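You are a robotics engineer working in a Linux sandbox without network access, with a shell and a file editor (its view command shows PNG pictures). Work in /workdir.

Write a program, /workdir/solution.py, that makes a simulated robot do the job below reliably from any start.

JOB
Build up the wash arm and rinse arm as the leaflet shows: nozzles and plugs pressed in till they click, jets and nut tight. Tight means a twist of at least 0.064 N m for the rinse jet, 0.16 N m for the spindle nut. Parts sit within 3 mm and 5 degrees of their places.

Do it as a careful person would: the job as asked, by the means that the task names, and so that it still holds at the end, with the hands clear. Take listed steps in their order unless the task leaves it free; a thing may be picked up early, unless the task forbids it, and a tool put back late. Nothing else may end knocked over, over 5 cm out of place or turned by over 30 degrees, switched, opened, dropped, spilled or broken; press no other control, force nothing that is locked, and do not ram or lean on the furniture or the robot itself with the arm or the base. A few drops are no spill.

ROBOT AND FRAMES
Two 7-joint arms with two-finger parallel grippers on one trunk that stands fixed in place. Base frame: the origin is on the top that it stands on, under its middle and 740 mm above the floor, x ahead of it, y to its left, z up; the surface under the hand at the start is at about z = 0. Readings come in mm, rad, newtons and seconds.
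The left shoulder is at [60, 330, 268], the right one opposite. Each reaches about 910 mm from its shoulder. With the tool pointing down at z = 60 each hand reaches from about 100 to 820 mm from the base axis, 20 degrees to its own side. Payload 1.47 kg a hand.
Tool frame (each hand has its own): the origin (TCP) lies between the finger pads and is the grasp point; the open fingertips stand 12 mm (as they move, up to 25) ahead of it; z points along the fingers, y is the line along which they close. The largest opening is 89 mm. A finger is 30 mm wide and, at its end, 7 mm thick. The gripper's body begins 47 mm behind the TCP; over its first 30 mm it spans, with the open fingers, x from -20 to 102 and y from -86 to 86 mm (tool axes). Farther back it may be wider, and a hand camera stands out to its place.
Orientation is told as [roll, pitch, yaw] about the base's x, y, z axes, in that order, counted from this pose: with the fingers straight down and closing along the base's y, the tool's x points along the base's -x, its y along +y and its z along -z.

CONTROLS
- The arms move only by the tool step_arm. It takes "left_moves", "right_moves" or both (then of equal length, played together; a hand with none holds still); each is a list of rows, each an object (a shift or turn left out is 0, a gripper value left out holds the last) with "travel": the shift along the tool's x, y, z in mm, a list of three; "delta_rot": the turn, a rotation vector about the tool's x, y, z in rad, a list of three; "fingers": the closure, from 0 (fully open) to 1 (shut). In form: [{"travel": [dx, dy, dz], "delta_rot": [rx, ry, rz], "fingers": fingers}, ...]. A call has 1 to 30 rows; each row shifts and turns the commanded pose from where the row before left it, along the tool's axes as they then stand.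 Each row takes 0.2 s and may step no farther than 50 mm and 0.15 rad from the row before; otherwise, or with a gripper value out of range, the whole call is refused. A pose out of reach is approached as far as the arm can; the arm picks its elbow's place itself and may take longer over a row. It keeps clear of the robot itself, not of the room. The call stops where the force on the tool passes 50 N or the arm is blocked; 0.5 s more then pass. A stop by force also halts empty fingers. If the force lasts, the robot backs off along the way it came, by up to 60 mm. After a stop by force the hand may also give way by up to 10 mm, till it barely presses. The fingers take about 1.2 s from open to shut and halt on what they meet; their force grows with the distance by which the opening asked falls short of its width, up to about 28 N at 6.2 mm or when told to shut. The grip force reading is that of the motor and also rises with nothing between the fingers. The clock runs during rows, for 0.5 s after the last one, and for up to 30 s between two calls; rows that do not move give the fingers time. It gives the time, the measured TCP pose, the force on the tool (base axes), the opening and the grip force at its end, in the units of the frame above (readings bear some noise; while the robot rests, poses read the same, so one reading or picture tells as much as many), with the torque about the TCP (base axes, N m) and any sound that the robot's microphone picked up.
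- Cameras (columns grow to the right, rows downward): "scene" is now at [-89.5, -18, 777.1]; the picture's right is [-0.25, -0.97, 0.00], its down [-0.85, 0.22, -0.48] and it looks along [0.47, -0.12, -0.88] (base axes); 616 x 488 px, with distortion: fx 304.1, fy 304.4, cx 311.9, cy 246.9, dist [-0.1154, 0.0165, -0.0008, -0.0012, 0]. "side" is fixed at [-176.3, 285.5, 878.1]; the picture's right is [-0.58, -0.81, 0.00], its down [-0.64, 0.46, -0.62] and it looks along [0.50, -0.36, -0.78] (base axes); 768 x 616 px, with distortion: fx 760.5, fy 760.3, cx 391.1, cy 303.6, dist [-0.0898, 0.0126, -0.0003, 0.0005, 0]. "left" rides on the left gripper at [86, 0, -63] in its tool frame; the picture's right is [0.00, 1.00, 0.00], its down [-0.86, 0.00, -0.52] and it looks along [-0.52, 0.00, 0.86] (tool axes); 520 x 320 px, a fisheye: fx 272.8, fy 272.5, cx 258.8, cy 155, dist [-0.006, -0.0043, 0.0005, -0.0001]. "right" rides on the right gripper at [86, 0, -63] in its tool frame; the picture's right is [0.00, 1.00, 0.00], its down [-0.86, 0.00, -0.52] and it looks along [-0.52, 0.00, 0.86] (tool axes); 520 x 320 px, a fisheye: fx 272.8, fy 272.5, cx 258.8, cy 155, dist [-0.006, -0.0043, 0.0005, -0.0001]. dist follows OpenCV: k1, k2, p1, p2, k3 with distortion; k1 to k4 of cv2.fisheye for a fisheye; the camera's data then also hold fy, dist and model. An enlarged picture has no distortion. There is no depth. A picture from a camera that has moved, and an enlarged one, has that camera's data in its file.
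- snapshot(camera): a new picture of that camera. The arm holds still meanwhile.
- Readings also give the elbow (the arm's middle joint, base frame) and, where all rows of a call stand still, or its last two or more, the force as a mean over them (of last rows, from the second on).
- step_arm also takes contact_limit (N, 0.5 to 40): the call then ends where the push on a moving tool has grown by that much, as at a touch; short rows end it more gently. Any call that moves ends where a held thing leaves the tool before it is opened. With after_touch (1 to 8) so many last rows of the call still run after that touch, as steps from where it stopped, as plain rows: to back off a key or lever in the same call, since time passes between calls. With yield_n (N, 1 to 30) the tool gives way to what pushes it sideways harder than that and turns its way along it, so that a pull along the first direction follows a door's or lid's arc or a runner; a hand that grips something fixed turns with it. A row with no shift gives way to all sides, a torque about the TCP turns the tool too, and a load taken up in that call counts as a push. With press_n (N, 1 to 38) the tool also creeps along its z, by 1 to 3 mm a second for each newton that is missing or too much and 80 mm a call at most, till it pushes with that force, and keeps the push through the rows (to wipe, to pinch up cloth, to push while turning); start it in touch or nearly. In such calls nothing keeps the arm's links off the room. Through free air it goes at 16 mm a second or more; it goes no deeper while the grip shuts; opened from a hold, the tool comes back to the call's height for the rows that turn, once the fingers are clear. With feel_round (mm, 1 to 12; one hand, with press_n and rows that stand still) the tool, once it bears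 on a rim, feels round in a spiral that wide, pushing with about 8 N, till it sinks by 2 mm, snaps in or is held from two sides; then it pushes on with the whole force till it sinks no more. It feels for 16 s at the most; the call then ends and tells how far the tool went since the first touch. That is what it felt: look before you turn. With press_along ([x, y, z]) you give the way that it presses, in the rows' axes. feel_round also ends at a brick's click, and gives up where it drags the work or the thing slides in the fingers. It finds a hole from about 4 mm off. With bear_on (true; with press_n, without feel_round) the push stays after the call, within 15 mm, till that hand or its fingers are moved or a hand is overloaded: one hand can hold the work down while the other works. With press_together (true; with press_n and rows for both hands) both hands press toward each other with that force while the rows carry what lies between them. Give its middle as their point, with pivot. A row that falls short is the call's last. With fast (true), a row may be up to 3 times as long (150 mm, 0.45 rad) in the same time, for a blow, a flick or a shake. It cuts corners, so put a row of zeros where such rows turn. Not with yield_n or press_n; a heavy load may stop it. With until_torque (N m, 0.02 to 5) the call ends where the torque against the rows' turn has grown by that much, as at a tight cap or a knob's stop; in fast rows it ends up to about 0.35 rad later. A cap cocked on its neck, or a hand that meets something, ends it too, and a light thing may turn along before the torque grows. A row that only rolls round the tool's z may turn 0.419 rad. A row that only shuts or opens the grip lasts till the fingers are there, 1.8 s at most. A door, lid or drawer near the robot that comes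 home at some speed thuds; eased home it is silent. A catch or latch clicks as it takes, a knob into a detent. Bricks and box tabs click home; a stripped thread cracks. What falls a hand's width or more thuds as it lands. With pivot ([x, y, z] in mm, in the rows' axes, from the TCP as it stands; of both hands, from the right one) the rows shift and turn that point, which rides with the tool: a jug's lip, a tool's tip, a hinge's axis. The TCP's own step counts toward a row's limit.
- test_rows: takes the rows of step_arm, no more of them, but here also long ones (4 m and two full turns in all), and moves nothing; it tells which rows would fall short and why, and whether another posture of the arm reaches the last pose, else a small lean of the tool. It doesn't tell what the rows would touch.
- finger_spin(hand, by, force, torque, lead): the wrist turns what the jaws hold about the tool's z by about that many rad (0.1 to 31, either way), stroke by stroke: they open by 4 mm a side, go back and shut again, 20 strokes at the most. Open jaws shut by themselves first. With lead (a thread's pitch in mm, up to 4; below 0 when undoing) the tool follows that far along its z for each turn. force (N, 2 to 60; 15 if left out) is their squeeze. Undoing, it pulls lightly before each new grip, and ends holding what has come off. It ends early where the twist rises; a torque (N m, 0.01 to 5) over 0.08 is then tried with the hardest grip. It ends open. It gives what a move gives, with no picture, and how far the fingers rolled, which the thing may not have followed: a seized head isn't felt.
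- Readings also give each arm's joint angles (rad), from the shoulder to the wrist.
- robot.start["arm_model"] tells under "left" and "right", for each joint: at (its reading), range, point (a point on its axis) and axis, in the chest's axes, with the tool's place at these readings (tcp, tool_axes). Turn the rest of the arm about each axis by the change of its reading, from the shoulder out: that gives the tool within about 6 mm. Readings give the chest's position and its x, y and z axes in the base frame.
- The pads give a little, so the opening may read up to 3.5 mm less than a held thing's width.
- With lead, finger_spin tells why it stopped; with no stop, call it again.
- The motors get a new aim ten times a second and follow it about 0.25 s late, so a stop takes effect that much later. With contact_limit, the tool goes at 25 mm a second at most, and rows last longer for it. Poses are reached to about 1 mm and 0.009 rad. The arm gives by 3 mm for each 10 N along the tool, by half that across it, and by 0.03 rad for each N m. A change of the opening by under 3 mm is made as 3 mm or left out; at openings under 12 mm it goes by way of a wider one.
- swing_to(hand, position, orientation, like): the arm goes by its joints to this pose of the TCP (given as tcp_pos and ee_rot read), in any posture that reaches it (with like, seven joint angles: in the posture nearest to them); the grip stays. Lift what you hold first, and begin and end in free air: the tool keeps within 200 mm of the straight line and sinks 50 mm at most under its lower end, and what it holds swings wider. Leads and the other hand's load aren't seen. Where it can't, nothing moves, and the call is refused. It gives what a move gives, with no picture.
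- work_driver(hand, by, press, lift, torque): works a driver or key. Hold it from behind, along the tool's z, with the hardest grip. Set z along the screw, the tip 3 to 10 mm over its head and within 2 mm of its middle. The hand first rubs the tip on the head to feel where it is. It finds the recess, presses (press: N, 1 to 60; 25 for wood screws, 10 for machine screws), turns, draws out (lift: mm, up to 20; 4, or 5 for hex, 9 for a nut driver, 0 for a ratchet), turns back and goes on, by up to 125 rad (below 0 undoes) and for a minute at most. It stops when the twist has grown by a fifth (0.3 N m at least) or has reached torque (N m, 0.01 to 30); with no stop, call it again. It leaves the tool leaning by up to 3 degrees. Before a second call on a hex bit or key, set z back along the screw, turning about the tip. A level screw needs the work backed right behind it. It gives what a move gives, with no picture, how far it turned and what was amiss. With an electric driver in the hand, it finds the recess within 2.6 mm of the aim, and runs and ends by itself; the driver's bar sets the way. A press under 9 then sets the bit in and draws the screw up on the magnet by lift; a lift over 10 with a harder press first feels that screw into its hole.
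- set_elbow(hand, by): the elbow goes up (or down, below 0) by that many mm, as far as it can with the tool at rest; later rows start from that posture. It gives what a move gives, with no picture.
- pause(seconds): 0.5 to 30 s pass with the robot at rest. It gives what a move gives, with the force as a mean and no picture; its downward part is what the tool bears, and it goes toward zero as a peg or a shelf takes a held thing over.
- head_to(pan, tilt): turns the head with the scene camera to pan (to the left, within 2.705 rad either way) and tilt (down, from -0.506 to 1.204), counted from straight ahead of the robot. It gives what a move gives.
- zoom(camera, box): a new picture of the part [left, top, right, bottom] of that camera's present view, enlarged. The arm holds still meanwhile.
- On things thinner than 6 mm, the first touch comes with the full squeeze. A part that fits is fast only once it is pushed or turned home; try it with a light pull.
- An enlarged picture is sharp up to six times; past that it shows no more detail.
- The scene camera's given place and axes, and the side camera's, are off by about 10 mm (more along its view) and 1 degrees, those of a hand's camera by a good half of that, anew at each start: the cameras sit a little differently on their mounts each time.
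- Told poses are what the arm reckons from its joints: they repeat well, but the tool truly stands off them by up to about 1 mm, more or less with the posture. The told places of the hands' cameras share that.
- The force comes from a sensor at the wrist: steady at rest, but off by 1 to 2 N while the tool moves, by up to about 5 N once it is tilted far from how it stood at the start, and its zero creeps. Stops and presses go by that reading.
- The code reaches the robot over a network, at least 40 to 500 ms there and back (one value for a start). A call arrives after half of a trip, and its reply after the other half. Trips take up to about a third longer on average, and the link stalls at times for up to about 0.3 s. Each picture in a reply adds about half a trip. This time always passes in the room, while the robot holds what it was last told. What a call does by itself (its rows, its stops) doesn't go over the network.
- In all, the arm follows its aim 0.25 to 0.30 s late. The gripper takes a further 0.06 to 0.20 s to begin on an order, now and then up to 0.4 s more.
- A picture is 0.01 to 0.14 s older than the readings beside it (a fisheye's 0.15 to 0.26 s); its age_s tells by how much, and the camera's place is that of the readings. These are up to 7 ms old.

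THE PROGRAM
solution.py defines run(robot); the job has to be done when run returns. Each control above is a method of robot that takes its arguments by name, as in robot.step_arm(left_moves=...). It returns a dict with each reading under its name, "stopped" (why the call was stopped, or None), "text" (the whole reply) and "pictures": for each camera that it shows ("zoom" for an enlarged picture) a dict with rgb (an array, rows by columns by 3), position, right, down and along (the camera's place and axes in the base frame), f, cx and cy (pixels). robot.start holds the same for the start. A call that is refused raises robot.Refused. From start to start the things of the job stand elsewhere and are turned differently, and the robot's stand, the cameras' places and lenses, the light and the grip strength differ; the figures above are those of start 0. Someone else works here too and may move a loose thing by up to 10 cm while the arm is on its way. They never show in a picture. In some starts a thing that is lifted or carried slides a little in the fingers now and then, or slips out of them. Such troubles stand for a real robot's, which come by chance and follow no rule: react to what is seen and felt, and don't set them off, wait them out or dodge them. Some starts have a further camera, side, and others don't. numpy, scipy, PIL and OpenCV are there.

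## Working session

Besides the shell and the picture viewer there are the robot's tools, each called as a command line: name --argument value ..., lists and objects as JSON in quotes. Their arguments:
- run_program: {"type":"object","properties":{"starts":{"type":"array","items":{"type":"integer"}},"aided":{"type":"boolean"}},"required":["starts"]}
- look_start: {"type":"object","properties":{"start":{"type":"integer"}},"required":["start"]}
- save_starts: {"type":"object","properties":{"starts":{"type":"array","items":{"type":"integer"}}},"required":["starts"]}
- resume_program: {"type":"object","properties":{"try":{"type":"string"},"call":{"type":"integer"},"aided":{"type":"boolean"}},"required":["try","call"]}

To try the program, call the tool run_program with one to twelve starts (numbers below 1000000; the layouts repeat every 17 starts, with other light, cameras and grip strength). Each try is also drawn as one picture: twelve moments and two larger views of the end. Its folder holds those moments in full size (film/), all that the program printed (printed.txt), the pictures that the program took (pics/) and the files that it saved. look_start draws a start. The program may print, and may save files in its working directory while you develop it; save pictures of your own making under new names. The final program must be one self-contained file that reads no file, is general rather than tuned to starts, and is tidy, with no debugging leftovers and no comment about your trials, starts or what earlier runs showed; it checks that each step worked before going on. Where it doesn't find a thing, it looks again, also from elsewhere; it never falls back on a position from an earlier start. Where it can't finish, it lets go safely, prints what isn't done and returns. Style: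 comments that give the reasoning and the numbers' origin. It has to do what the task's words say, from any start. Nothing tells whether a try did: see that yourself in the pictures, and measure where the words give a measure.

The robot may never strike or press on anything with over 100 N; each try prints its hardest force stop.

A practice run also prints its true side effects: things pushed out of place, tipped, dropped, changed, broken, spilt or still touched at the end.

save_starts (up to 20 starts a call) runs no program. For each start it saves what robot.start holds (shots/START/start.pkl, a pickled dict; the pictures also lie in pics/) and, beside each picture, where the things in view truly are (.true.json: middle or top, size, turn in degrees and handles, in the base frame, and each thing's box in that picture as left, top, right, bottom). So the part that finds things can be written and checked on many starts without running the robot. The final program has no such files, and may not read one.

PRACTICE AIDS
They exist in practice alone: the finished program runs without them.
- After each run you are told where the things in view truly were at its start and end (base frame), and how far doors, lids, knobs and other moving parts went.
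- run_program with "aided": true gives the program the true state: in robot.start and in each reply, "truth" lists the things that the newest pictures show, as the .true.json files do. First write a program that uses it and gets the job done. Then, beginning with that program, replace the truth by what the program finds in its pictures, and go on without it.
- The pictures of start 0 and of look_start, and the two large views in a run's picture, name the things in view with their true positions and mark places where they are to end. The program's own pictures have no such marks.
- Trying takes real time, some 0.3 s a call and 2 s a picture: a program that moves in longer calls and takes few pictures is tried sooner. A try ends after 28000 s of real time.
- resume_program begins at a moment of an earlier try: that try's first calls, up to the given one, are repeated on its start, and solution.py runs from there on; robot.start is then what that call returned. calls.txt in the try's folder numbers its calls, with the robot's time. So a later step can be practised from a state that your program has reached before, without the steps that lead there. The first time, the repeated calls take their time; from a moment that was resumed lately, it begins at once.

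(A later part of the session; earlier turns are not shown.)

```bash
cd /workdir && cat src/80_job.py; cat dev/build.sh dev/r_full.py dev/resume.sh dev/t.sh dev/tr.sh; ls dev
```

```text
# ---------------------------------------------------------------- the job

HOLD_AT = {WASH_ARM: 178, RINSE_ARM: 102}       # the wash arm is held at its end, the rinse arm between its jets


class Seat:
    """Where a part belongs: on the manifold's axis with its lower end at `height`, or in the arm's hole at `reach`."""

    def __init__(self, scene, kind, height, bar=None, reach=0.0):
        self.scene, self.kind, self.height, self.bar, self.reach = scene, kind, height, bar, reach
        self.pad_gap = 3.0 if bar is WASH_ARM else 1.5      # a part that is pressed in may slide a little in the pads
        self.hold_at = -np.sign(reach) * (135 if abs(reach) == 70 else HOLD_AT.get(bar, 0))     # keeps the hands apart
        self.part, self.done = None, False                  # a part may lie on it without being home

    @property
    def base(self):
        return next(part for part in self.scene.built if part.kind is self.bar) if self.bar else self.scene.manifold

    def pose(self):
        if self.bar:
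            return self.base.pose * Pose([self.reach, 0, self.kind.middle + self.height])
        return Pose(level(self.base.pose.p) + UP * (self.height + self.kind.middle), self.scene.home(self.kind))

    def goals(self):
        return [self.pose() * Pose([0, 0, 0], about_z(a)) for a in np.radians(range(0, 360, 180 if self.kind in ARMS else 30))]

    def hands(self, nearer_first):
        """Each hand fills the wash arm's holes on its own side, while the other holds the other end."""
        return [HANDS[self.reach < 0]] if self.bar is WASH_ARM else nearer_first

    def grips(self, held):
        """Whether a part is so far into its hole that it may be fast there."""
        offset = held.pose.p - self.pose().p
        return (self.bar or self.kind is NUT) and norm(level(offset)) < 6 and offset[2] < (7 if self.bar is WASH_ARM else 3)

    def put(self, part, pose):
        """Notes that a part now lies on it."""
        self.clear()
        self.part, part.pose, part.close = part, pose, True
        self.base.carried.append(part)
        self.scene.built.append(part)
        self.scene.update_work()

    def clear(self):
        if self.part:
            self.base.carried.remove(self.part)
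            self.scene.built.remove(self.part)
        self.part = None

    def look(self):
        """Finds out whether a part lies on it, or has stopped short of it: in the hole, or on a step of the spindle."""
        self.clear()
        pose = self.pose()
        steps = (0, 4, 8) if self.bar else {0, 8, 20 * (self.kind is BUSH), max(SHOULDER_TOP - self.height, 0)}
        pictures = self.scene.views(pose.p + max(steps) / 2 * UP, min(self.kind.radius, 80) + 20 + max(steps) / 2, 200, self.base)
        fits = [fit([(picture, picture.hidden) for picture in pictures], self.kind.features, pose + step * UP,
                    stiffness([2, 2, 3], [0.05, 0.05, 0.3]), (5, 3, 2, 1.2, 0.8)) for step in steps]
        pose, share, _ = max(fits, key=lambda entry: entry[1])
        print('  on seat?', pose.p - self.pose().p, share, 'pic', pictures[0].index)  #DEV
        if share > 0.55:
            self.put(Part(self.kind, pose), pose)
            self.done = not self.bar and self.kind is not NUT and pose.p[2] - self.pose().p[2] < 1.5      # it need only lie there

    def __str__(self):
        return self.kind.name + (f" at {self.reach:+.0f} mm" if self.bar else "")


class Job:
    def __init__(self, robot):
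        self.rig = Rig(robot)
        self.eyes = Eyes(self.rig)
        self.scene = scene = Scene(self.rig, self.eyes)
        self.planner = Planner(self.rig, scene)
        self.hands = Hands(self.rig, self.eyes, scene, self.planner)
        # The leaflet's order. Heights on the spindle add up the parts' own; in the arms they count from the hub's middle.
        # The inner jets come first, so that the hand that holds the arm is never near the one that turns.
        self.seats = ([Seat(scene, kind, height) for kind, height in ((SEAL, 39), (THRUST, 48), (WASH_ARM, 56), (BUSH, 60))]
                      + [Seat(scene, NOZZLE, -3, WASH_ARM, reach) for reach in (60, 100, 140, -60, -100, -140)]
                      + [Seat(scene, PLUG, -3, WASH_ARM, reach) for reach in (-180, 180)]
                      + [Seat(scene, SPACER, 91), Seat(scene, RINSE_ARM, 107)]
                      + [Seat(scene, JET, -0.5, RINSE_ARM, reach) for reach in (70, -70, 135, -135)]
                      + [Seat(scene, TOP_WASHER, 125), Seat(scene, NUT, 133)])

    def set_up(self):
        self.eyes.find_bench()
        for hand in HANDS:
            self.rig.park(hand)
        self.eyes.calibrate()
        self.scene.fixtures = [solid.moved(self.eyes.bench) for solid in (*RACKS.values(), *RESTS, MAT, TABLE)]
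        self.scene.survey()

    def candidates(self, kind, seat):
        """The loose parts of a kind, the handiest first."""
        def cost(part):
            room = min([norm(part.pose.p - other.pose.p) for other in self.scene.loose if other is not part] + [60])
            return (part.tilt() > 30) - 0.5 * part.close - room / 60 - 2 * min(part.share, 0.6) + norm(part.pose.p - seat.pose().p) / 600

        return sorted((part for part in self.scene.loose if part.kind is kind), key=cost)

    def blocker(self, part, plan):
        """The first thing to move so that `plan`, told which parts to disregard, finds a way."""
        skin = np.concatenate([solid.skin(8) for solid in part.solids()])
        others = [other for other in self.scene.loose if other is not part and not apart(skin, other.solids(), 110)]
        others.sort(key=lambda other: min(solid.distance(skin).min() for solid in other.solids()))
        return next((others[count] for count in range(min(len(others), 4)) if plan(others[:count + 1])), None)

    def improve(self, part, wish, useful=lambda part: True, depth=2):
        """One step toward having a part upright at a free and useful spot. Gives whether there was one to take."""
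        if not part.close:
            try:
                self.scene.measure(part)
                return True
            except NoWay:
                pass
        elif plan := self.planner.better_place(part, wish, useful):
            self.hands.relocate(*plan)
            return True
        other = depth and self.blocker(part, lambda without: self.planner.better_place(part, wish, useful, without))
        print('blocker of', part, ':', other)  #DEV
        return bool(other) and self.improve(other, other.pose.p, depth=depth - 1)

    def turn_bar(self, bar, axes):
        """Turns a fitted arm about the spindle by one of its ends, the one nearer to the robot first."""
        for side in sorted((1, -1), key=lambda side: side * (bar.pose.x[0] + axes[0, 0])):
            reach = side * HOLD_AT[bar.kind]
            for hand in self.scene.hands_for(bar.pose([reach, 0, 0])):
                if next(self.planner.on_bar(hand, bar, reach), None):
                    self.rig.park(OTHER[hand])
                    self.hands.steady(hand, bar, reach, axes)
                    self.hands.let_go(hand)
                    return True
        return False

    def uncover(self, part):
        """Turns a fitted arm away from a part that has come to lie under it or close beside it."""
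        for bar in self.scene.bars():
            along, across, _ = bar.pose.local(part.pose.p)
            if abs(across) < 60 and abs(along) < bar.kind.radius + 60:
                return self.turn_bar(bar, about_z(-0.6 * np.sign(along * across)) @ bar.pose.R)
        return False

    def fetch(self, seat):
        """A grasp with which a part can go on the seat. Parts are sought, measured, stood up and moved as that needs."""
        ways, search = self.planner.ways_to(seat), self.scene.search(seat.kind)
        for _ in range(20):
            candidates = self.candidates(seat.kind, seat)
            for part in candidates:
                def useful(moved):
                    return self.planner.can_take(moved, ways, seat.hands(self.scene.hands_for(moved.pose.p)), part)

                if part.close and (grasp := self.planner.to_seat(part, seat)):
                    return grasp
                if self.improve(part, (part.pose.p + seat.pose().p) / 2, useful):
                    break
            else:
                if not any(self.uncover(part) for part in candidates) and not next(search, False):
                    break
        raise Trouble(f"no {seat.kind.name} is to be had")

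    def clear_under(self, zone):
        """Moves the parts that an arm would hang over."""
        stuck = []
        for _ in range(30):
            under = [part for part in self.scene.loose if part.kind in SMALL_KINDS and part not in stuck
                     and (np.abs(self.scene.manifold.pose.local(part.pose.p)[:2]) < zone - 4).all()]
            if not under:
                return
            if not self.improve(under[0], under[0].pose.p):
                stuck.append(under[0])

    def bring(self, seat):
        """Brings a part over its seat. Gives the grasp and the part's goal."""
        rig, scene, hands = self.rig, self.scene, self.hands
        if seat.kind in ARMS:
            self.clear_under(WASH_ZONE if seat.kind is WASH_ARM else RINSE_ZONE)
        grasp = self.fetch(seat)
        hands.pick(grasp)
        if seat.bar:
            try:        # the part waits low where it is, unless the hand is then in the other's way
                hands.steady(OTHER[grasp.hand], seat.base, seat.hold_at, scene.home(seat.bar))
            except NoWay:
                if hands.grip[OTHER[grasp.hand]]:
                    raise
                rig.park(grasp.hand)
                hands.steady(OTHER[grasp.hand], seat.base, seat.hold_at, scene.home(seat.bar))
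        goals = self.planner.placings(grasp, seat.goals(), alone=False)
        if not goals:
            raise NoWay(f"the {grasp.hand} hand doesn't reach the seat")
        spin = seat.pose().inverse() * goals[0]
        picture, seen = hands.carry(grasp, goals[0])
        if not seen or not self.planner.placings(grasp, goals[:1], alone=False):
            raise Trouble(f"the {seat.kind.name} has slid in the fingers")
        # The seat is measured again by the hand that will fit the part, as the two arms' reckonings differ.
        pose, share = scene.refit([picture], seat.base, stiffness([1.5, 1.5, 0.01], [0.001, 0.001, 0.01]), held=[hands.held(grasp)])
        if share > 0.45:
            seat.base.move(pose)
        elif share > 0:
            raise Trouble(f"the {seat.base.kind.name} isn't where it was")
        return grasp, seat.pose() * spin

    def take_in_place(self, seat):
        """Takes hold of a part that lies on its seat without being home. Gives the grasp and the part's goal."""
        grasp = self.planner.to_seat(seat.part, seat)
        if not grasp:
            raise NoWay(f"neither hand can take the {seat.kind.name} where it is")
        if seat.bar:
            self.rig.park(grasp.hand)
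            self.hands.steady(OTHER[grasp.hand], seat.base, seat.hold_at, self.scene.home(seat.bar))
        else:
            self.rig.park(OTHER[grasp.hand])
        self.hands.take(grasp)
        pose = seat.part.pose
        if not seat.bar and seat.kind is not NUT:
            self.rig.shift(grasp.hand, 3 * UP)
        return grasp, Pose([*pose.p[:2], seat.pose().p[2]], seat.pose().R if seat.kind in ARMS else shortest_turn(pose.z, UP) @ pose.R)

    def mount(self, seat):
        hands, kind = self.hands, seat.kind
        grasp, goal = self.take_in_place(seat) if seat.part else self.bring(seat)
        if seat.bar is WASH_ARM:
            hands.press_in(grasp, goal, seat.reach)
        elif kind is JET:
            hands.screw_in(grasp, goal, 4.5, 8.5, 0.14)
        elif kind is NUT:
            hands.screw_in(grasp, goal, 8.2, 13, 0.3)
        else:
            hands.thread(grasp, goal)
        seat.put(grasp.part, seat.pose() if kind in ARMS else Pose(seat.pose().p, goal.R))
        hands.let_go(grasp.hand)
        hands.confirm(grasp.hand, seat.part, stiffness([1, 1, 1], [0.03, 0.03, 0.5 if kind is NUT else 0.03]), least=0.35)
        seat.done = True
        if seat.bar:
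            hands.let_go(OTHER[grasp.hand])

    def line_up(self):
        """Turning the nut may take the arms along, so at the end they are brought back into line."""
        for _ in range(3):
            self.scene.survey()
            off = [bar for bar in self.scene.bars() if angle_between(bar.pose.x, self.scene.home(bar.kind)[:, 0]) > np.radians(1.5)]
            if not off:
                return
            for bar in off[::-1]:
                self.turn_bar(bar, self.scene.home(bar.kind))
        raise Trouble("the arms don't stay in line")

    def free_hands(self, seat, dropped):
        """Lets go of what is fitted or stuck, and puts a carried part down."""
        rig, scene, hands = self.rig, self.scene, self.hands
        carried = None
        for hand in sorted(HANDS, key=lambda h: bool(hands.grip[h] and hands.grip[h].part in scene.bars())):
            grasp = hands.grip[hand]
            if not grasp:
                hands.back_out(hand)
            elif (dropped or grasp.part in scene.loose + scene.built or abs(rig.opening(hand) - grasp.width) > 7
                  or seat and seat.grips(hands.held(grasp))):
                hands.let_go(hand)
            else:
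                carried = grasp
                rig.rise(hand)
        if carried:
            rig.park(OTHER[carried.hand])
            hands.put_down(carried, self.planner.put_aside(carried, carried.part.pose.p, bool) or carried.part.pose)

    def recover(self, seat, trouble):
        """Frees the hands and finds out how things stand."""
        was_there = seat and (seat.part or any(norm(level(self.rig.pose(hand).p - seat.pose().p)) < 70 for hand in HANDS))
        for _ in range(4):
            try:
                self.free_hands(seat, isinstance(trouble, Dropped))
                if was_there and not seat.done:
                    seat.look()
                return self.scene.survey() if self.scene.fixtures else None
            except Trouble as another:
                print('  in recovery:', repr(another))  #DEV
                trouble = another

    def persist(self, step, seat=None, attempts=8):
        """Does a step, and after trouble tries it again. Gives whether it worked."""
        for attempt in range(attempts):
            self.planner.whim = 1.5 * (attempt > 1)
            try:
                step(seat) if seat else step()
                return True
            except Trouble as trouble:
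                print(f"{seat or step.__name__}: {trouble}")
                print('TROUBLE', seat, repr(trouble), ckpt(self, f't{CALLS[0]}'))  #DEV
                self.recover(seat, trouble)
                if seat and seat.done:
                    return True
        return False

    def run(self):
        if self.persist(self.set_up, attempts=3):
            for seat in self.seats:
                print('=====', seat, 't', round(self.rig.state['time_s']), 'real', round(time.time() - T0), 'cpu', round(time.process_time()), ckpt(self, CALLS[0]))  #DEV
                if not self.persist(self.mount, seat):
                    break
        left = [str(seat) for seat in self.seats if not seat.done]
        if not left and not self.persist(self.line_up, attempts=3):
            left = ["lining up the arms"]
        print("Not done: " + ", ".join(left) if left else "The wash arm and the rinse arm are built up.")
#!/bin/bash
# usage: dev/build.sh runfile   (src + tracing + runfile; #DEV prints go to trace.txt)
cd /workdir && cat src/*.py | sed -E '/#DEV/s/\bprint\(/say(/' > solution.py && cat dev/trace.py dev/ck.py "$1" >> solution.py && python3 -c "import ast;ast.parse(open('solution.py').read())"
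def run(robot):
    job = Job(robot)
    try:
        job.run()
    except Exception as e:
        say(traceback.format_exc()); print('FAIL', repr(e)); ckpt(job, 'fail')
    say('END t', job.rig.state['time_s'], 'real', round(time.time() - T0), 'cpu', round(time.process_time()))
    save_log()
#!/bin/bash
# dev/resume.sh run ckpt bodyfile : builds solution.py that unpacks the checkpoint into `job` and runs the body
cd /workdir && { echo "import base64"; echo "CK = '$(base64 -w0 runs/$1/ck_$2.pkl)'"; echo "def run(robot):"; echo "    job = unpack(base64.b64decode(CK), robot); CALLS[0] = $2; rig, scene, hands = job.rig, job.scene, job.hands"; echo "    if not hasattr(rig, 'axes'): rig.axes = {h: rig.pose(h).R for h in HANDS}"; echo "    try:"; sed 's/^/        /' $3; echo "    except Exception as e:"; echo "        say(traceback.format_exc()); print('FAIL', repr(e)); ckpt(job, 'fail')"; echo "    save_log()"; } > /tmp/runfile.py && dev/build.sh /tmp/runfile.py
t () 
{ 
    n=$(grep "TROUBLE" runs/$1/trace.txt | sed -n "$2p" | sed -E 's/\[([0-9]+)\].*/\1/');
    W=${W:-170} dev/tr.sh $1 $((n-$3)) $((n+$4));
    echo
}
#!/bin/bash
# dev/tr.sh run [from-call [to-call]]
awk -v a=${2:-0} -v b=${3:-99999} '/^\[[0-9]+\]/{n=substr($1,2,length($1)-2)+0} n>=a && n<=b' /workdir/runs/$1/trace.txt | grep -v '^  File\|^    \|Traceback\|^$\|as was asked' | sed -E 's/ +/ /g; s/\[ /[/g; s/ \]/]/g' | cut -c1-${W:-200}
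base0.py
build.sh
cal0.py
cam.py
ck.py
dims.py
ev.py
kin.py
mock.py
mos.py
mount0.pkl
off.py
pics.py
r_full.py
r_simple.py
rect.py
resume.sh
show.py
snaps.py
sub.py
t.sh
tr.sh
trace.py
v0.py
where.py
xp.py
xq.py
```

```bash
cd /workdir && cat dev/snaps.py; python3 dev/snaps.py 030 | head -120; cat /tmp/c.py
```

```text
import sys,glob,re,numpy as np
for f in sorted(glob.glob(f'/workdir/runs/{sys.argv[1]}_start*/trace.txt')):
    out=[];cur=None
    for l in open(f):
        if '=====' in l: seat=l.split('=====')[1].split(' t ')[0].strip()
        m=re.search(r'lower .* -> 0 (\w+) \[(.*?)\]',l)
        if m and ('nozzle' in seat or 'plug' in seat): cur=dict(seat=seat.split()[1][:3]+seat.split()[3],touch=float(m[2].split()[2]),feel='',f=[],snap=None); out.append(cur)
        m=re.search(r'first touch: \[(.*?)\]',l)
        if m and cur: cur['feel']=m[1].replace(' ','')
        m=re.search(r'press \[(.*?)\] \[(.*?)\]',l)
        if m and cur and cur['snap'] is None: cur['f'].append(np.array(m[2].split(),float))
        if 'heard: snap' in l and cur and cur['snap'] is None: cur['snap']=len(cur['f'])
    print(f.split('/')[-2][4:],' | '.join(f"{c['seat']} t{c['touch']:.1f} {c['feel']} {'S' if c['snap'] is not None else 'no'}{max([x[2] for x in c['f']]+[0]):.0f}" for c in out))
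start0 noz+60 t8.4 3.8,0.3,-3.2 S43 | noz+100 t8.0 -3.9,-0.5,-3.8 S43 | noz+140 t7.8 0.5,-0.4,-4.9 S26 | noz-60 t8.0 -0.9,0.9,-1.7 S19 | noz-100 t8.1 -2.8,1.8,-3.2 S22 | noz-140 t7.1 -2.5,0.4,-3.6 S21 | plu-180 t6.2  S11 | plu+180 t6.2  S17
start1 
start14 noz+60 t7.9 1.0,2.0,-4.2 S14 | noz+100 t8.0 -5.1,-2.1,-3.2 S40 | noz+140 t7.3 -1.5,3.8,-4.6 S20 | noz-60 t8.4 1.8,2.1,-3.5 S27 | noz-100 t7.2 0.8,-2.4,-4.1 S12 | noz-140 t8.8 3.7,-9.0,-4.0 no41 | noz-140 t7.4 -1.4,-2.1,-1.7 S25 | plu-180 t2.4  S10 | plu+180 t6.3  S18
start15 noz+60 t9.2 -2.7,0.8,-4.1 S23 | noz+100 t8.6 -3.3,-1.5,-4.5 S18 | noz+140 t9.1 -0.5,0.8,-5.2 S14 | noz-60 t8.0 -2.0,-0.5,-3.3 S22 | noz-100 t8.8 -0.4,-2.8,-5.2 S8 | noz-140 t7.3 -2.7,-1.7,-5.4 S41 | plu-180 t6.0  S24 | plu+180 t8.3 -1.7,1.3,-8.7 S12
start2 noz+60 t7.5 0.8,2.7,-4.1 S14 | noz+100 t8.0 -0.4,0.5,-4.1 S18 | noz+140 t6.9  S24 | noz-60 t7.9 -2.2,-0.5,-3.7 S27 | noz-100 t7.8 -2.9,0.3,-3.1 S26
start3 noz+60 t7.5 -1.7,1.4,-4.6 S14 | noz+100 t8.4 -1.9,2.5,-2.9 S22 | noz+140 t8.4 1.3,-1.1,-4.4 S41
start4 noz+60 t10.3 -2.0,-0.5,-3.5 S20 | noz+100 t8.2 -1.6,0.9,-3.2 S25 | noz+140 t9.0 -3.2,-0.8,-4.7 S15 | noz-60 t8.3 -1.2,0.4,-3.2 S20 | noz-100 t8.4 -2.8,0.0,-3.5 S22 | noz-140 t7.3 -2.8,0.5,-4.8 S15 | plu-180 t6.8  S21 | plu+180 t1.3  S9
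start5 noz+60 t8.2 -3.0,1.7,-3.6 S15 | noz+100 t9.2 -1.2,1.7,-2.8 S23 | noz+140 t9.1 -2.7,1.0,-5.2 S16 | noz-60 t7.7 0.7,3.3,-3.5 S41
start6 noz+60 t9.2 0.9,3.4,-3.7 S40 | noz+100 t8.6 -2.5,-1.8,-2.8 no43
start9 noz+60 t8.0 -3.6,0.5,-3.2 S22 | noz+100 t9.0 -1.3,5.3,-3.7 S40 | noz+140 t8.5 -1.6,3.3,-4.2 S13 | noz-60 t7.7 0.9,2.0,-3.7 S15
exec(open('/workdir/dev/off.py').read())
from scipy.optimize import nnls
D=pickle.load(open('/tmp/D.pkl','rb'))
# accumulate over sequences to beat the noise
S=[];cur=None
for h in HANDS:
  cur=None
  for d in [d for d in D if d[0]==h]:
    if cur and cur[7]==d[7] and cur[8]==d[8]-1: cur=(h,cur[1],cur[2]+d[2],cur[3]+d[3],cur[4]+d[4],cur[5]+d[5],cur[6],d[7],d[8])
    else: cur=d
    S.append(cur)
for name,DD in (('step',D),('cum',S)):
    A=[];y=[]
    for h,q,cmd,dp,dr,dF,p,*_ in DD:
        J=jacobian(h,q); tau=J.T@dF
        B=(J*tau)*1000*np.array([1,1,1,.3,.3,.3])[:,None]
        E=np.zeros((6,3)); E[0,0]=dF[0];E[1,0]=dF[1];E[2,1]=dF[2];E[3:,2]=dF[3:]*300
        A.append(np.c_[B,E]); y.append(np.r_[dp-cmd,dr*300])
    A=np.array(A);y=np.array(y)
    c,_=nnls(A.reshape(-1,10),y.ravel()); print(name,'stiffness',(1/np.maximum(c[:7],1e-5)).round(),'cart',c[7:].round(3)); r=y-A@c
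    print('rms',y.std(0),'->',r.std(0))
    X=[];Y=[]
    for h,q,cmd,dp,dr,dF,p,*_ in DD:
        u=unit(level(p-SHOULDER[h])); R=np.stack([u,np.cross(UP,u),UP]); X.append(R@dF[:3]); Y.append(np.r_[R@(dp-cmd),R@dr*1000])
    X=np.array(X);Y=np.array(Y); C=np.linalg.lstsq(X,Y,rcond=None)[0].T; print(np.round(C,3)); print((Y-X@C.T).std(0))
    if name=='cum':
        rr=np.array([norm(level(d[6]-SHOULDER[d[0]])) for d in DD])
        for lo,hi in ((250,340),(340,380),(380,420),(420,520)):
            k=(rr>lo)&(rr<hi); C=np.linalg.lstsq(X[k],Y[k],rcond=None)[0].T; print(lo,hi,k.sum(),C[:,2].round(2))
```

```bash
cd /workdir && cat dev/trace.py dev/ck.py dev/off.py dev/mock.py dev/pics.py dev/where.py dev/sub.py; ls runs/030_start4 | head -60; ls runs
```

```text
# ---- development tracing (not part of the final program)
import pickle, time, traceback
np.set_printoptions(precision=2, suppress=True, linewidth=170)
Picture.index = -1
LOG = []; MOVES = []; OUT = open('trace.txt', 'w'); CALLS = [0]; T0 = time.time()
def say(*a): print(f'[{CALLS[0]}]', *a, file=OUT, flush=True)
_call = Rig.call
def _traced(s, control, **a):
    CALLS[0] += 1; q0 = {h: s.joints(h) for h in HANDS}
    try: r = _call(s, control, **a)
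    except s.robot.Refused as e: say('   REFUSED', control, str(e)[:150]); raise
    MOVES.append((CALLS[0], control, a, {k: v for k, v in r.items() if k not in ('pictures', 'text')}, r['text'] if r.get('stopped') or 'press_n' in a else ''))
    if r.get('stopped') and 'as was asked' not in r['stopped']: say('   STOP', control, r['stopped'][:110])
    if control == 'swing_to':
        off = np.abs(s.joints(a['hand']) - a['like']).max()
        if off > 0.3 or r.get('stopped'): say('   swing off', a['hand'], q0[a['hand']], '->', np.array(a['like']), 'got', s.joints(a['hand']))
    for l in r['text'].split('\n'):
        if l.startswith('heard'): say('   >>', l)
    return r
Rig.call = _traced
_zoom = Eyes.zoom
def _zoomed(s, name, box):
    p = _zoom(s, name, box)
    LOG.append(dict(call=CALLS[0], name=name, pose=(p.pose.p, p.pose.R), f=p.f, centre=p.centre, white=s.cameras[name].white, hidden=cv2.imencode('.png', p.hidden)[1],
                    tool={h: (s.rig.pose(h).p, s.rig.pose(h).R, s.rig.opening(h)) for h in HANDS}, bench=None if s.bench is None else (s.bench.p, s.bench.R)))
    LOG[-1]['truth'] = MOVES[-1][3].get('truth')
    p.index = len(LOG) - 1
    return p
Eyes.zoom = _zoomed
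def save_log(): pickle.dump(LOG, open('log.pkl', 'wb')); pickle.dump(MOVES, open('moves.pkl', 'wb'))

import pickle, io
def _names(): return {id(v): k for k, v in globals().items() if isinstance(v, (type, Kind, Solid)) and not k.startswith('_') and k.isidentifier() and (isinstance(v, type) and v.__module__ == Pose.__module__ or k.isupper())}
def ckpt(job, name):
    names = _names()
    class P(pickle.Pickler):
        def persistent_id(s, o): return 'robot' if o is job.rig.robot else names.get(id(o))
    state = job.rig.state; job.rig.state = {k: v for k, v in state.items() if k not in ('pictures', 'truth', 'arm_model')}
    with open(f'ck_{name}.pkl', 'wb') as f: P(f).dump(job)
    job.rig.state = state
def unpack(data, robot):
    class U(pickle.Unpickler):
        def persistent_load(s, k): return robot if k == 'robot' else globals()[k]
    return U(io.BytesIO(data)).load()
# offline helpers: exec(open('/workdir/dev/off.py').read())
import glob,pickle,sys,time,json
sys.path.insert(0,'/workdir/dev')
from mos import mosaic
exec(''.join(open(f).read() for f in sorted(glob.glob('/workdir/src/*.py'))))
np.set_printoptions(precision=2,suppress=True,linewidth=170)
class Log:
    def __init__(s,run):
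        s.dir=glob.glob(f'/workdir/runs/{run}')[0]; s.L=pickle.load(open(s.dir+'/log.pkl','rb'))
        s.files=sorted(glob.glob(s.dir+'/pics/*_zoom.png'),key=lambda f:int(f.split('/')[-1].split('_')[0]))[-len(s.L):]
        s.bench=Pose(*s.L[-1]['bench'])
    def __getitem__(s,i):
        e=s.L[i]; raw=cv2.imread(s.files[i])[...,::-1]
        p=Picture(cv2.GaussianBlur(raw.astype(np.float32),(0,0),0.9)/e['white'].astype(np.float32),Pose(*e['pose']),e['f'],e['centre'])
        p.hidden=cv2.imdecode(e['hidden'],0); p.meta=e; p.index=i; return p
    def pano(s,k=1):
        i=[j for j,e in enumerate(s.L) if e['name']=='scene'][1+6*k:7+6*k]
        return overhead([s[j] for j in i],s.bench.p+[-280,-630,0],s.bench.p+[260,620,0],1.4)
def bgr(p,gain=1.0): return (p.rgb[...,::-1]*gain).clip(0,255).astype(np.uint8).copy()
def truth(start): return json.load(open(f'/workdir/shots/{start%17}/pics/000_scene.true.json'))['things']
class Stub: pass
def draw(p,parts,gain=1.3,im=None,text=True):
    im=bgr(p,gain) if im is None else im
    for a in parts:
        for f in a.kind.features:
            if f.facing and f.facing*(unit(p.pose.p-a.pose.p)@a.pose.z)<0.2: continue
            X,n=outline(p,f,a.pose,3)
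            for u,v in p.project(X).round().astype(int):
                if 0<=u<im.shape[1] and 0<=v<im.shape[0]: im[v,u]=(255,0,255)
        u,v=p.project(a.pose.p).astype(int)
        if text: cv2.putText(im,f'{a.kind.name.split()[-1][:3]} {a.tilt():.0f} {a.share:.2f}',(u-25,v-int(min(a.kind.radius,25)*p.scale(a.pose.p))-2),0,0.4,(0,255,255),1)
    return im
def scene_of(L):
    e=Stub(); e.bench=L.bench; e.bounds=lambda:Eyes.bounds(e); S=Scene(None,e); S.fixtures=[x.moved(L.bench) for x in (*RACKS.values(), *RESTS, MAT, TABLE)]; return S
exec(open('/workdir/dev/ck.py').read())
def load(run,name):
    return unpack(open(glob.glob(f'/workdir/runs/{run}/ck_{name}.pkl')[0],'rb').read(),None)
def why(job,part,ways):
    P=job.planner; G=list(P.grasps(part,ways)); print('geometric',len(G),[(g.way.pitch,round(g.way.tilt),round(np.degrees(angle_between(g.tool().z,-UP)))) for g in G][:14])
    for h in HANDS:
        for g in G[:6]:
            sp=job.rig.space(h,hand_balls(g.opening),alone=True); q=postures(h,g.tool()); n0=len(q)
            q=q[(np.abs(q[:, 0]) < 2.6) & (np.abs(q[:, 2]) < 2.4) & (q[:, 3] > 0.55)]
            c=sp.clearance(q,True) if len(q) else [-99]; hov=sp.above(g.approach())
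            print(h,n0,len(q),'best clear %.0f'%np.max(c),q[np.argmax(c)] if len(q) else '', 'hover',hov.p-g.tool().p,'entry',sp.entry([hov,g.approach(),g.tool()],job.rig.joints(h))[1])
# kinematic mock: python3 dev/mock.py layout...   (tests planning and job logic only)
import glob,sys,time,json,re,traceback
src=''.join(open(f).read() for f in sorted(glob.glob('/workdir/src/*.py')))
src='\n'.join(l for l in src.split('\n') if not ('#DEV' in l and ('.index' in l or 'ckpt' in l)))
V='-v' in sys.argv
exec(re.sub(r'\bprint\((.*#DEV)',r'say(\1',src))
np.set_printoptions(precision=1,suppress=True,linewidth=170)
def say(*a):
    if V or a[0] in ('blocker of',): print('   ',*a)
class Refused(Exception): pass
class Robot:
    Refused=Refused
    def __init__(s):
        s.q={h:PARKING[2].copy() for h in HANDS}; s.w={h:88.7 for h in HANDS}; s.t=0; s.start=s.reply(); s.job=None; s.calls=0
    def reply(s,stopped=None,text='',**k):
        r=dict(text=text,stopped=stopped,**k)
        for h in HANDS:
            T=tool_pose(h,s.q[h]); r[h+'_tcp_pos']=T.p; r[h+'_ee_rot']=Rotation.from_matrix(T.R@TOOL_DOWN).as_euler('xyz'); r[h+'_joint angles']=s.q[h]; r[h+'_gripper_width']=s.w[h]; r[h+'_contact_force']=[0,0,0]; r[h+'_gripper_force']=0
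        return r
    def swing_to(s,hand,like,**k): s.t+=1.5+np.abs(s.q[hand]-like).max(); s.calls+=1; s.q[hand]=np.array(like); return s.reply()
    def finger_spin(s,**k): s.t+=80; return s.reply('rose to the torque',**{'fingers rolled':18})
    def step_arm(s,**k):
        s.calls+=1
        for h in HANDS:
            rows=k.get(h+'_moves',[]); s.t+=0.2*len(rows)+0.45
            for row in rows:
                T=tool_pose(h,s.q[h]); assert norm(np.array(row.get('travel',[0,0,0.])))<=50 and norm(np.array(row.get('delta_rot',[0,0,0.])))<=0.15
                if 'fingers' in row:
                    g=s.job.hands.grip[h]; s.w[h]=max(88.7*(1-row['fingers']),g.width if g else 0); continue
                if row==STILL: continue
                p=follow(h,s.q[h],T*Pose(row['travel'],turn(row.get('delta_rot',[0,0,0]))))
                if p is None: raise RuntimeError('row fails '+h+str(s.q[h]))
                s.q[h]=p[-1]
        return s.reply(text='heard: snap' if 'left_moves' in k and 'right_moves' in k else '')
K={k.name:k for k in SMALL_KINDS+ARMS}
def layout(n,rng):
    T=json.load(open(f'/workdir/shots/{n}/pics/000_scene.true.json'))['things']; parts=[]
    m=[t for t in T if 'manifold' in t['name']][0]; bench=Pose([320,-50,0] if n==4 else m['centre'][:2]+[0])
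    for t in T:
        if t['name'] in K:
            k=K[t['name']]; R=about_z(np.radians(t['yaw']))@turn(np.radians(t['tilt'])*np.eye(3)[0 if k in ARMS else 1]); h=k.points[:,2]
            p=Pose(np.array(t['centre'])-R@[0,0,(h.min()+h.max())/2],R)
            if t['tilt'] in (0,90,180) and k not in ARMS: p=rest_on(k,R,p.p,min((0,8,10),key=lambda f:abs(f-p(k.points)[:,2].min())))
            parts.append(Part(k,p))
    return bench,Part(MANIFOLD,Pose(m['centre'][:2]+[0],about_z(np.radians(-5 if n==4 else 0))),close=True),parts
def trial(n):
    rng=np.random.default_rng(n); robot=Robot(); bench,man,parts=layout(n%17,rng)
    def init(s,rig): s.rig=rig; s.head=None
    Eyes.__init__=init; Eyes.find_bench=lambda s:s.set_bench(bench); Eyes.calibrate=lambda s:None
    Eyes.shoot=lambda s,name,t,r:Picture(np.zeros((4,4,3),np.float32),s.rig.pose(name)*Pose(CAMERA_AT,CAMERA_AXES),100,[2,2])
    def survey(s):
        if s.manifold: return
        s.manifold=man; s.loose=parts; s.update_work()
        for k in (NUT,JET,JET,JET,JET):
            while 1:
                p=bench([rng.uniform(-190,90),rng.uniform(-410,-150),0]); f=s.floor(p); lying=k is JET and rng.random()<0.3
                a=Part(k,rest_on(k,about_z(rng.uniform(0,7))@about_y(np.pi/2*lying),p,f))
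                if f<=8 and apart(np.concatenate([x.skin(4) for x in a.solids()]),[x for o in parts for x in o.solids()]+s.fixtures[:-2]+man.solids(),4) and apart(a.pose(k.points),s.fixtures[-2:],-0.1): parts.append(a); break
    def inspect(s,place):
        s.views(place,55,185)
        for p in s.loose: p.close|=norm(level(p.pose.p-place))<45 and p.kind not in ARMS
    Scene.survey=survey; Scene.inspect=inspect; Scene.refit=lambda s,pics,part,*a,**k:(part.pose,1.0)
    Hands.centre=lambda s,g,goal:goal
    globals()['fit']=lambda v,f,start,*a:(start,1.0,None)
    moves=[]; rel=Hands.relocate
    def relocate(s,g,goal): moves.append(f"{g.hand[0]}:{g.part.kind.name.split()[-1]}{g.part.tilt():.0f}>{abs(g.way.tilt):.0f}p{g.way.pitch}{'E' if g.way.by_ends else 'S'*(g.width!=g.part.kind.width)}"); rel(s,g,goal)
    Hands.relocate=relocate
    job=Job(robot); robot.job=job; job.set_up(); t0=time.time(); res='ok'
    try:
        for seat in job.seats:
            t1=time.time(); say('==',seat); job.mount(seat)
            if time.time()-t1>25: moves.append(f'[{seat} {time.time()-t1:.0f}s]')
    except Exception as e:
        res=f'FAIL at {seat}: {e!r}'
        if not isinstance(e,Trouble) or V: traceback.print_exc()
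    Hands.relocate=rel; globals().update(job=job,seat=seat)
    print(n,res,f'cpu {time.time()-t0:.0f} sim {robot.t:.0f} calls {robot.calls}',' '.join(moves),flush=True)
for a in sys.argv[1:]:
    if a.isdigit(): trial(int(a))
def why(job,part,ways):
    P=job.planner; G=list(P.grasps(part,ways)); print('geometric',len(G),[(g.way.pitch,round(g.way.tilt),round(np.degrees(angle_between(g.tool().z,-UP)))) for g in G][:14])
    for h in HANDS:
        for g in G[:6]:
            sp=job.rig.space(h,hand_balls(g.opening),alone=True); q=postures(h,g.tool()); n0=len(q)
            q=q[(np.abs(q[:, 0]) < 2.6) & (np.abs(q[:, 2]) < 2.4) & (q[:, 3] > 0.55)]
            c=sp.clearance(q,True) if len(q) else [-99]; hov=sp.above(g.approach())
            print(h,n0,len(q),'best clear %.0f'%np.max(c),q[np.argmax(c)] if len(q) else '', 'hover',hov.p-g.tool().p,'entry',sp.entry([hov,g.approach(),g.tool()],job.rig.joints(h))[1])
# usage: dev/pics.py size run:i,j,k run:...   -> /tmp/v.png
exec(open('/workdir/dev/off.py').read())
size=int(sys.argv[1]); ims=[]
for a in sys.argv[2:]:
    run,idx=a.split(':'); L=Log(run)
    for i in idx.split(','):
        p=L[int(i)]; im=cv2.resize(bgr(p,1.15),(size,size),interpolation=cv2.INTER_AREA); cv2.putText(im,f'{run[9:]}:{i}',(3,14),0,0.5,(0,255,255),1); ims.append(im)
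n=min(len(ims),1600//size); ims+=[ims[0]*0]*(-len(ims)%n)
cv2.imwrite('/tmp/v.png',np.vstack([np.hstack(ims[k:k+n]) for k in range(0,len(ims),n)]))
# usage: dev/where.py run name [cond on p]
import pickle,sys,numpy as np
M=pickle.load(open(f'/workdir/runs/{sys.argv[1]}/moves.pkl','rb')); last={}; T=0
for m in M:
    t=m[3].get('truth'); T=m[3].get('time_s',T)
    for th in (t if isinstance(t,list) else t['things']) if t else []:
        p=th['centre']
        if p is not None and sys.argv[2] in th['name'] and eval(sys.argv[3] if len(sys.argv)>3 else '1'):
            s=str(np.round(p))
            if s not in last: print(m[0],round(T),s,th['yaw'],th['tilt']); last[s]=1
def sub(f,a,b,n=1):
    f='/workdir/src/'+f if not f.startswith('/') else f
    import glob; f=glob.glob(f+'*')[0] if not f.endswith('.py') else f
    s=open(f).read(); assert s.count(a)>=1,(f,a[:60]); assert n==0 or s.count(a)==1,('many',f,a[:60]); open(f,'w').write(s.replace(a,b))
calls.txt
ck_107.pkl
ck_1081.pkl
ck_1113.pkl
ck_1149.pkl
ck_1194.pkl
ck_1250.pkl
ck_1295.pkl
ck_1370.pkl
ck_1403.pkl
ck_148.pkl
ck_273.pkl
ck_319.pkl
ck_421.pkl
ck_483.pkl
ck_616.pkl
ck_703.pkl
ck_71.pkl
ck_784.pkl
ck_853.pkl
ck_921.pkl
ck_t1005.pkl
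ck_t225.pkl
ck_t950.pkl
film
film.png
log.pkl
moves.pkl
pics
printed.txt
solution.py
trace.txt
002_start0
003_start0
003_start5
004_start0
004_start1
004_start2
004_start3
004_start4
004_start5
004_start6
004_start7
004_start8
005_start0
006_start0
007_start0
008_start5
009_start5
010_start5
011_start5
012_start5
013_start5
014_start5
015_start5
016_start5
017_start5
018_start5
019_start5
020_start5
021_start5
022_start5
023_start0
023_start1
024_start0
024_start14
024_start3
024_start6
024_start9
025_start9
026_start0
026_start2
026_start5
027_start0
027_start2
027_start5
028_start0
029_start0
029_start2
029_start5
029_start9
030_start0
030_start1
030_start14
030_start15
030_start2
030_start3
030_start4
030_start5
030_start6
030_start9
```

```bash
cd /workdir && W=150 dev/tr.sh 030_start4 273 490 | grep -v "refit\|grip\|touched\|in hand"; echo ------; W=220 dev/tr.sh 030_start4 1081 1200 | grep -v "in hand"
```

```text
[273] ===== bearing bush t 442 real 387 cpu 22 None
[288] inspect [193.53 78.18 34.5] [bush[195.2 78.9 34.6] t0 a0 s0.94]
[288] take left bush[195.2 78.9 34.6] t0 a0 s0.94 lean 0.0 (0, 0, 38) spot [0. 0. 21.36] 50 1.72
[305] lower 109.8 -> 92.4 False [0.01 -0.54 92.44] [-0.1 0. 0.1]
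[306] lower 92.4 -> 79.4 False [0.11 -0.74 79.14] [-0.1 0.1 0.3]
[308] centre [1.9 -3.86] off [-0.01 0.23 79.14]
[311] centre [2.51 -3.32] off [-0.41 0.18 79.14]
[313] lower 79.4 -> 4 False [0.21 -0.22 4.04] [0.5 -0.1 -0.1]
[314] lower 4.0 -> -5 True [0.41 -0.42 -0.06] [-0.2 0.2 0.9]
[319] ===== wash nozzle at +60 mm t 518 real 467 cpu 24 None
[326] inspect [199.07 133.86 18.35] [nozzle[200.6 134.5 18.5] t90 a-53 s0.97]
[326] take left nozzle[200.6 134.5 18.5] t90 a-53 s0.97 lean 0.0 (0, -90, 20.8) spot [0. -0. 15.5] 32.8 1.18
[340] put down at [180.08 100. 18.4]
[345] lower 59.7 -> 8 False [-0.38 -0.8 8.1] [0.1 0.2 0.4]
[347] lower 8.1 -> -6 True [-0.68 0.1 -0.4] [0.1 -0.4 0.6]
[357] inspect [180.08 100. 18.4] [nozzle[185.4 104.2 18.4] t90 a-60 s0.99]
[357] take left nozzle[185.4 104.2 18.4] t90 a-60 s0.99 lean 30.0 (-60, 0, 20.8) spot [0. 0. 22.5] 32.8 2.24
[370] put down at [390.09 55.05 23.75]
[374] lower 48.9 -> 8 False [0.07 -0.12 7.7] [1.2 -1.6 0.1]
[375] lower 7.7 -> -6 True [0.27 -0.42 -0.1] [1.1 -1.2 0.4]
[380] take left nozzle[390.8 54.5 23.8] t0 a-120 s0.99 lean 0.0 (0, 0, 20.8) spot [0. 0. 22.5] 32.8 1.52
[390] take right wash[304.5 -63.1 69.] t0 a85 s0.88 lean 20.0 (-20, 0, 35.6) spot [-177.27 0. -41.83] 55.6 2.15
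[399] swivel [0.31 -0.13 -0.24]
[404] lower 40.0 -> 15 False [-0.55 0.45 15.52] [0.2 -0.8 0.3]
[406] lower 15.6 -> 0 True [-0.45 -0.25 10.32] [0.2 -1.1 0.6]
[407] feel_round ['the left tool went since the first touch: [-2.0, -0.5, -3.5]']
[407] press [307.1 -4.6 110.1] [-0.56 1.23 7.65] 0.5 [-0.16 -0.14 1.59]
[408] press [306.9 -4.7 110.1] [8.23 9.75 12.02] 0.3 [0.82 -4.48 3.57]
[409] press [306.8 -4.7 110.1] [5.32 9.78 16.2] 0.1 [-0.32 -2.69 5.61]
[410] press [306.9 -5.6 109.4] [4.27 9.62 20.37] 0.2 [-0.41 -2.57 5.96]
[411] >> heard: snap
[411] press [307.2 -5.4 106.1] [3.41 6.15 18.1] -0.3 [-0.34 -3.47 7.96]
[411] relax [3.41 6.15 18.1] [-0.34 -3.47 7.96]
[412] relax [6.44 1.44 4.88] [1.05 0.19 0.44]
[413] relax [6.24 -0.47 1.5] [0.66 1.76 -0.17]
[421] ===== wash nozzle at +100 mm t 692 real 821 cpu 27 None
[431] inspect [256.35 247.99 30.25] [nozzle[259.9 249.9 25.8] t0 a-0 s0.89]
[431] take left nozzle[259.9 249.9 25.8] t0 a-0 s0.89 lean 0.0 (0, 0, 20.8) spot [0. 0. 22.5] 32.8 2.6
[446] take right wash[304.3 -63.7 69.1] t0 a86 s0.88 lean 20.0 (-20, 0, 35.6) spot [-177.27 0. -41.83] 55.6 2.11
[454] swivel [0.18 -0.18 -0.81]
[465] lower 40.4 -> 15 False [-0.24 -0.25 14.95] [0.4 -0.4 0.3]
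[467] lower 15.1 -> 0 True [-0.04 -0.65 8.25] [0.7 -0.8 0.8]
[468] feel_round ['the left tool went since the first touch: [-1.6, 0.9, -3.2]']
[468] press [311.3 35.7 108.6] [-0.73 0.62 7.34] 1.0 [-0.14 0.45 2.92]
[469] press [311.2 35.9 108.7] [1.07 -2.65 10.62] 0.7 [-0.63 -0.96 5.44]
[470] press [311.5 35.7 108.7] [-0.35 1.47 17.38] 0.2 [-0.96 -2.33 9.26]
[471] press [311.5 35.8 108.3] [-2.36 1.4 21.11] 0.1 [-2.45 -0.23 11.15]
[472] press [311.6 35.7 107.8] [-1.83 3.04 24.99] 0.0 [-2.04 -1.48 13.6]
[473] >> heard: snap
[473] press [311.8 35.4 104.] [-0.95 -0.34 21.02] -0.5 [-1.73 -1.69 13.22]
[473] relax [-0.95 -0.34 21.02] [-1.73 -1.69 13.22]
[474] relax [2.85 -5.02 5.91] [1.11 3.46 2.49]
[475] relax [4.46 -6.38 1.18] [1.83 2.46 1.13]
[483] ===== wash nozzle at +140 mm t 800 real 1092 cpu 29 None
------
[1081] ===== spacer sleeve t 1784 real 2780 cpu 55 None
[1083] take right spacer[450.5 -319.3 16.] t0 a-38 s0.87 lean 0.0 (0, 0, 28) spot [0. 0. 18.5] 40 1.02
[1087] refit spacer[450.5 -319.3 16.] t0 a-38 s0.87 by [0.03 -0.54 -0.] [0.08 0.05 -0.] 0.99 pic 162
[1090] touched False False -0.49 [0.11 -0.31 -0.49]
[1092] grip 26.8 28 27.6 [0.08 -0.21 0.26]
[1097] refit manifold[304.5 -63.1 0.] t0 a-5 s0.68 by [-0.55 0.26 0.] [0. 0.02 -0.04] 0.82 pic 163
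[1098] lower 89.7 -> 61.4 False [1.26 -0.3 61.8] [0.1 -0.2 0.1]
[1100] lower 61.8 -> 48.4 False [-0.34 0.5 48.8] [0. -0.3 0.1]
[1102] centre [2.28 -2.95] off [-0.04 0.66 48.8]
[1105] centre [4.21 -1.74] off [0.53 -0.44 48.8]
[1107] lower 48.3 -> 4 False [0.23 0.44 4.4] [0. -0.2 0.]
[1108] lower 4.4 -> -5 True [-0.07 0.44 -1.3] [-0.2 -0.3 0.9]
[1113] refit spacer[303.9 -62.8 99.] t0 a-5 s0.87 by [0.58 0.37 -0.14] [0.84 0.81 0.2] 0.84 pic 164
[1113] ===== rinse arm t 1841 real 2855 cpu 56 None
[1119] refit rinse[189.2 -131.2 21.6] t1 a90 s0.88? by [1.02 1.68 0.71] [-0.36 -4.43 -0.56] 0.75 pic 165
[1119] take right rinse[190.2 -129.5 22.3] t3 a90 s0.75 lean 3.0 (0, 0, 42) spot [0. 0. 16.42] 54 1.93
[1123] refit rinse[190.2 -129.5 22.3] t3 a90 s0.75 by [0.6 0.95 0.] [0.19 0.04 -0.12] 0.75 pic 167
[1126] touched False False 0.0 [-0.26 -0.31 -0.01]
[1128] grip 42.0 42 26.7 [0.12 0.33 0.08]
[1133] slid? [0.45 -0.39 -2.45] [-0.05 -1.59 -0.46] 0.69
[1133] refit manifold[303.9 -62.8 0.] t0 a-5 s0.68 by [1.21 -0.48 0.] [-0. -0. -0.28] 0.87 pic 168
[1135] lower 72.6 -> 45.4 False [0.33 -0.2 45.65] [0.1 0. -1.8]
[1136] lower 45.6 -> 32.4 False [0.53 -0. 32.55] [0.2 0. -1.8]
[1138] centre [1.63 -2.7] off [0.58 0.53 32.55]
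[1141] centre [0.76 -4.31] off [-1.18 0.71 32.55]
[1143] lower 32.6 -> 4 False [0.21 -0.21 3.65] [0.1 -0.2 -1.8]
[1144] lower 3.6 -> -5 True [0.31 -0.01 -0.75] [0.2 -0.2 -1.6]
[1149] refit rinse[305.2 -63.3 116.] t0 a-6 s0.75 by [-0.4 0.67 -0.96] [0.41 -0.93 -0.01] 0.62 pic 169
[1149] ===== rinse jet at +70 mm t 1900 real 2924 cpu 57 None
[1155] inspect [377.12 -236.59 19.] [jet[375. -234.7 22.1] t0 a-0 s0.76]
[1155] take right jet[375. -234.7 22.1] t0 a-0 s0.76 lean 0.0 (0, 0, 21) spot [0. 0. 21.] 33 1.34
[1159] refit jet[375. -234.7 22.1] t0 a-0 s0.76 by [0.04 -0.13 -0.] [-0.02 -0.03 -0.29] 0.87 pic 172
[1162] touched False False -0.4 [0.39 -0.12 -0.4]
[1164] grip 20.8 21 28.0 [0.22 -0.18 0.44]
[1166] take left rinse[305.2 -63.3 116.] t0 a-6 s0.75 lean 0.0 (0, 0, 19.4) spot [-135. 0. 18.5] 39.4 1.47
[1172] refit rinse[305.2 -63.3 116.] t0 a-6 s0.75 by [-0.55 -0.1 -0.19] [-0.15 -1.05 0.33] 0.76 pic 173
[1174] touched False False 0.3 [-0.06 0.1 0.3]
[1176] grip 19.2 19.4 28.5 [-1.02 0.27 0.59]
[1176] swivel [0.15 1.05 -0.33]
[1180] slid? [-0.69 -0.29 -0.45] [-0.02 0.78 -0.] 0.78
[1180] refit rinse[304.6 -63.4 115.8] t0 a-6 s0.75 by [0.96 1.33 -0.] [0. 0.01 0.33] 0.68 pic 174
[1183] lower 39.5 -> 13.5 False [-0.15 0.59 13.8] [0.2 0. -0.3]
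[1184] lower 13.8 -> 0 True [-0.15 0.09 4.1] [-0.1 -1. 0.4]
[1185] spin 17.977 7 [-0.85 -1.21 1.2]
[1186] STOP finger_spin the twist at the wrist rose to the torque asked for
[1186] spin 2.426 3 [-1.25 -1.01 0.4]
[1191] refit jet[375.3 -68.6 129.3] t0 a-5 s0.76 by [-0.47 -0.67 -1.05] [-0.4 0.24 0.13] 0.76 pic 175
[1194] ===== rinse jet at -70 mm t 2054 real 3311 cpu 59 None
```

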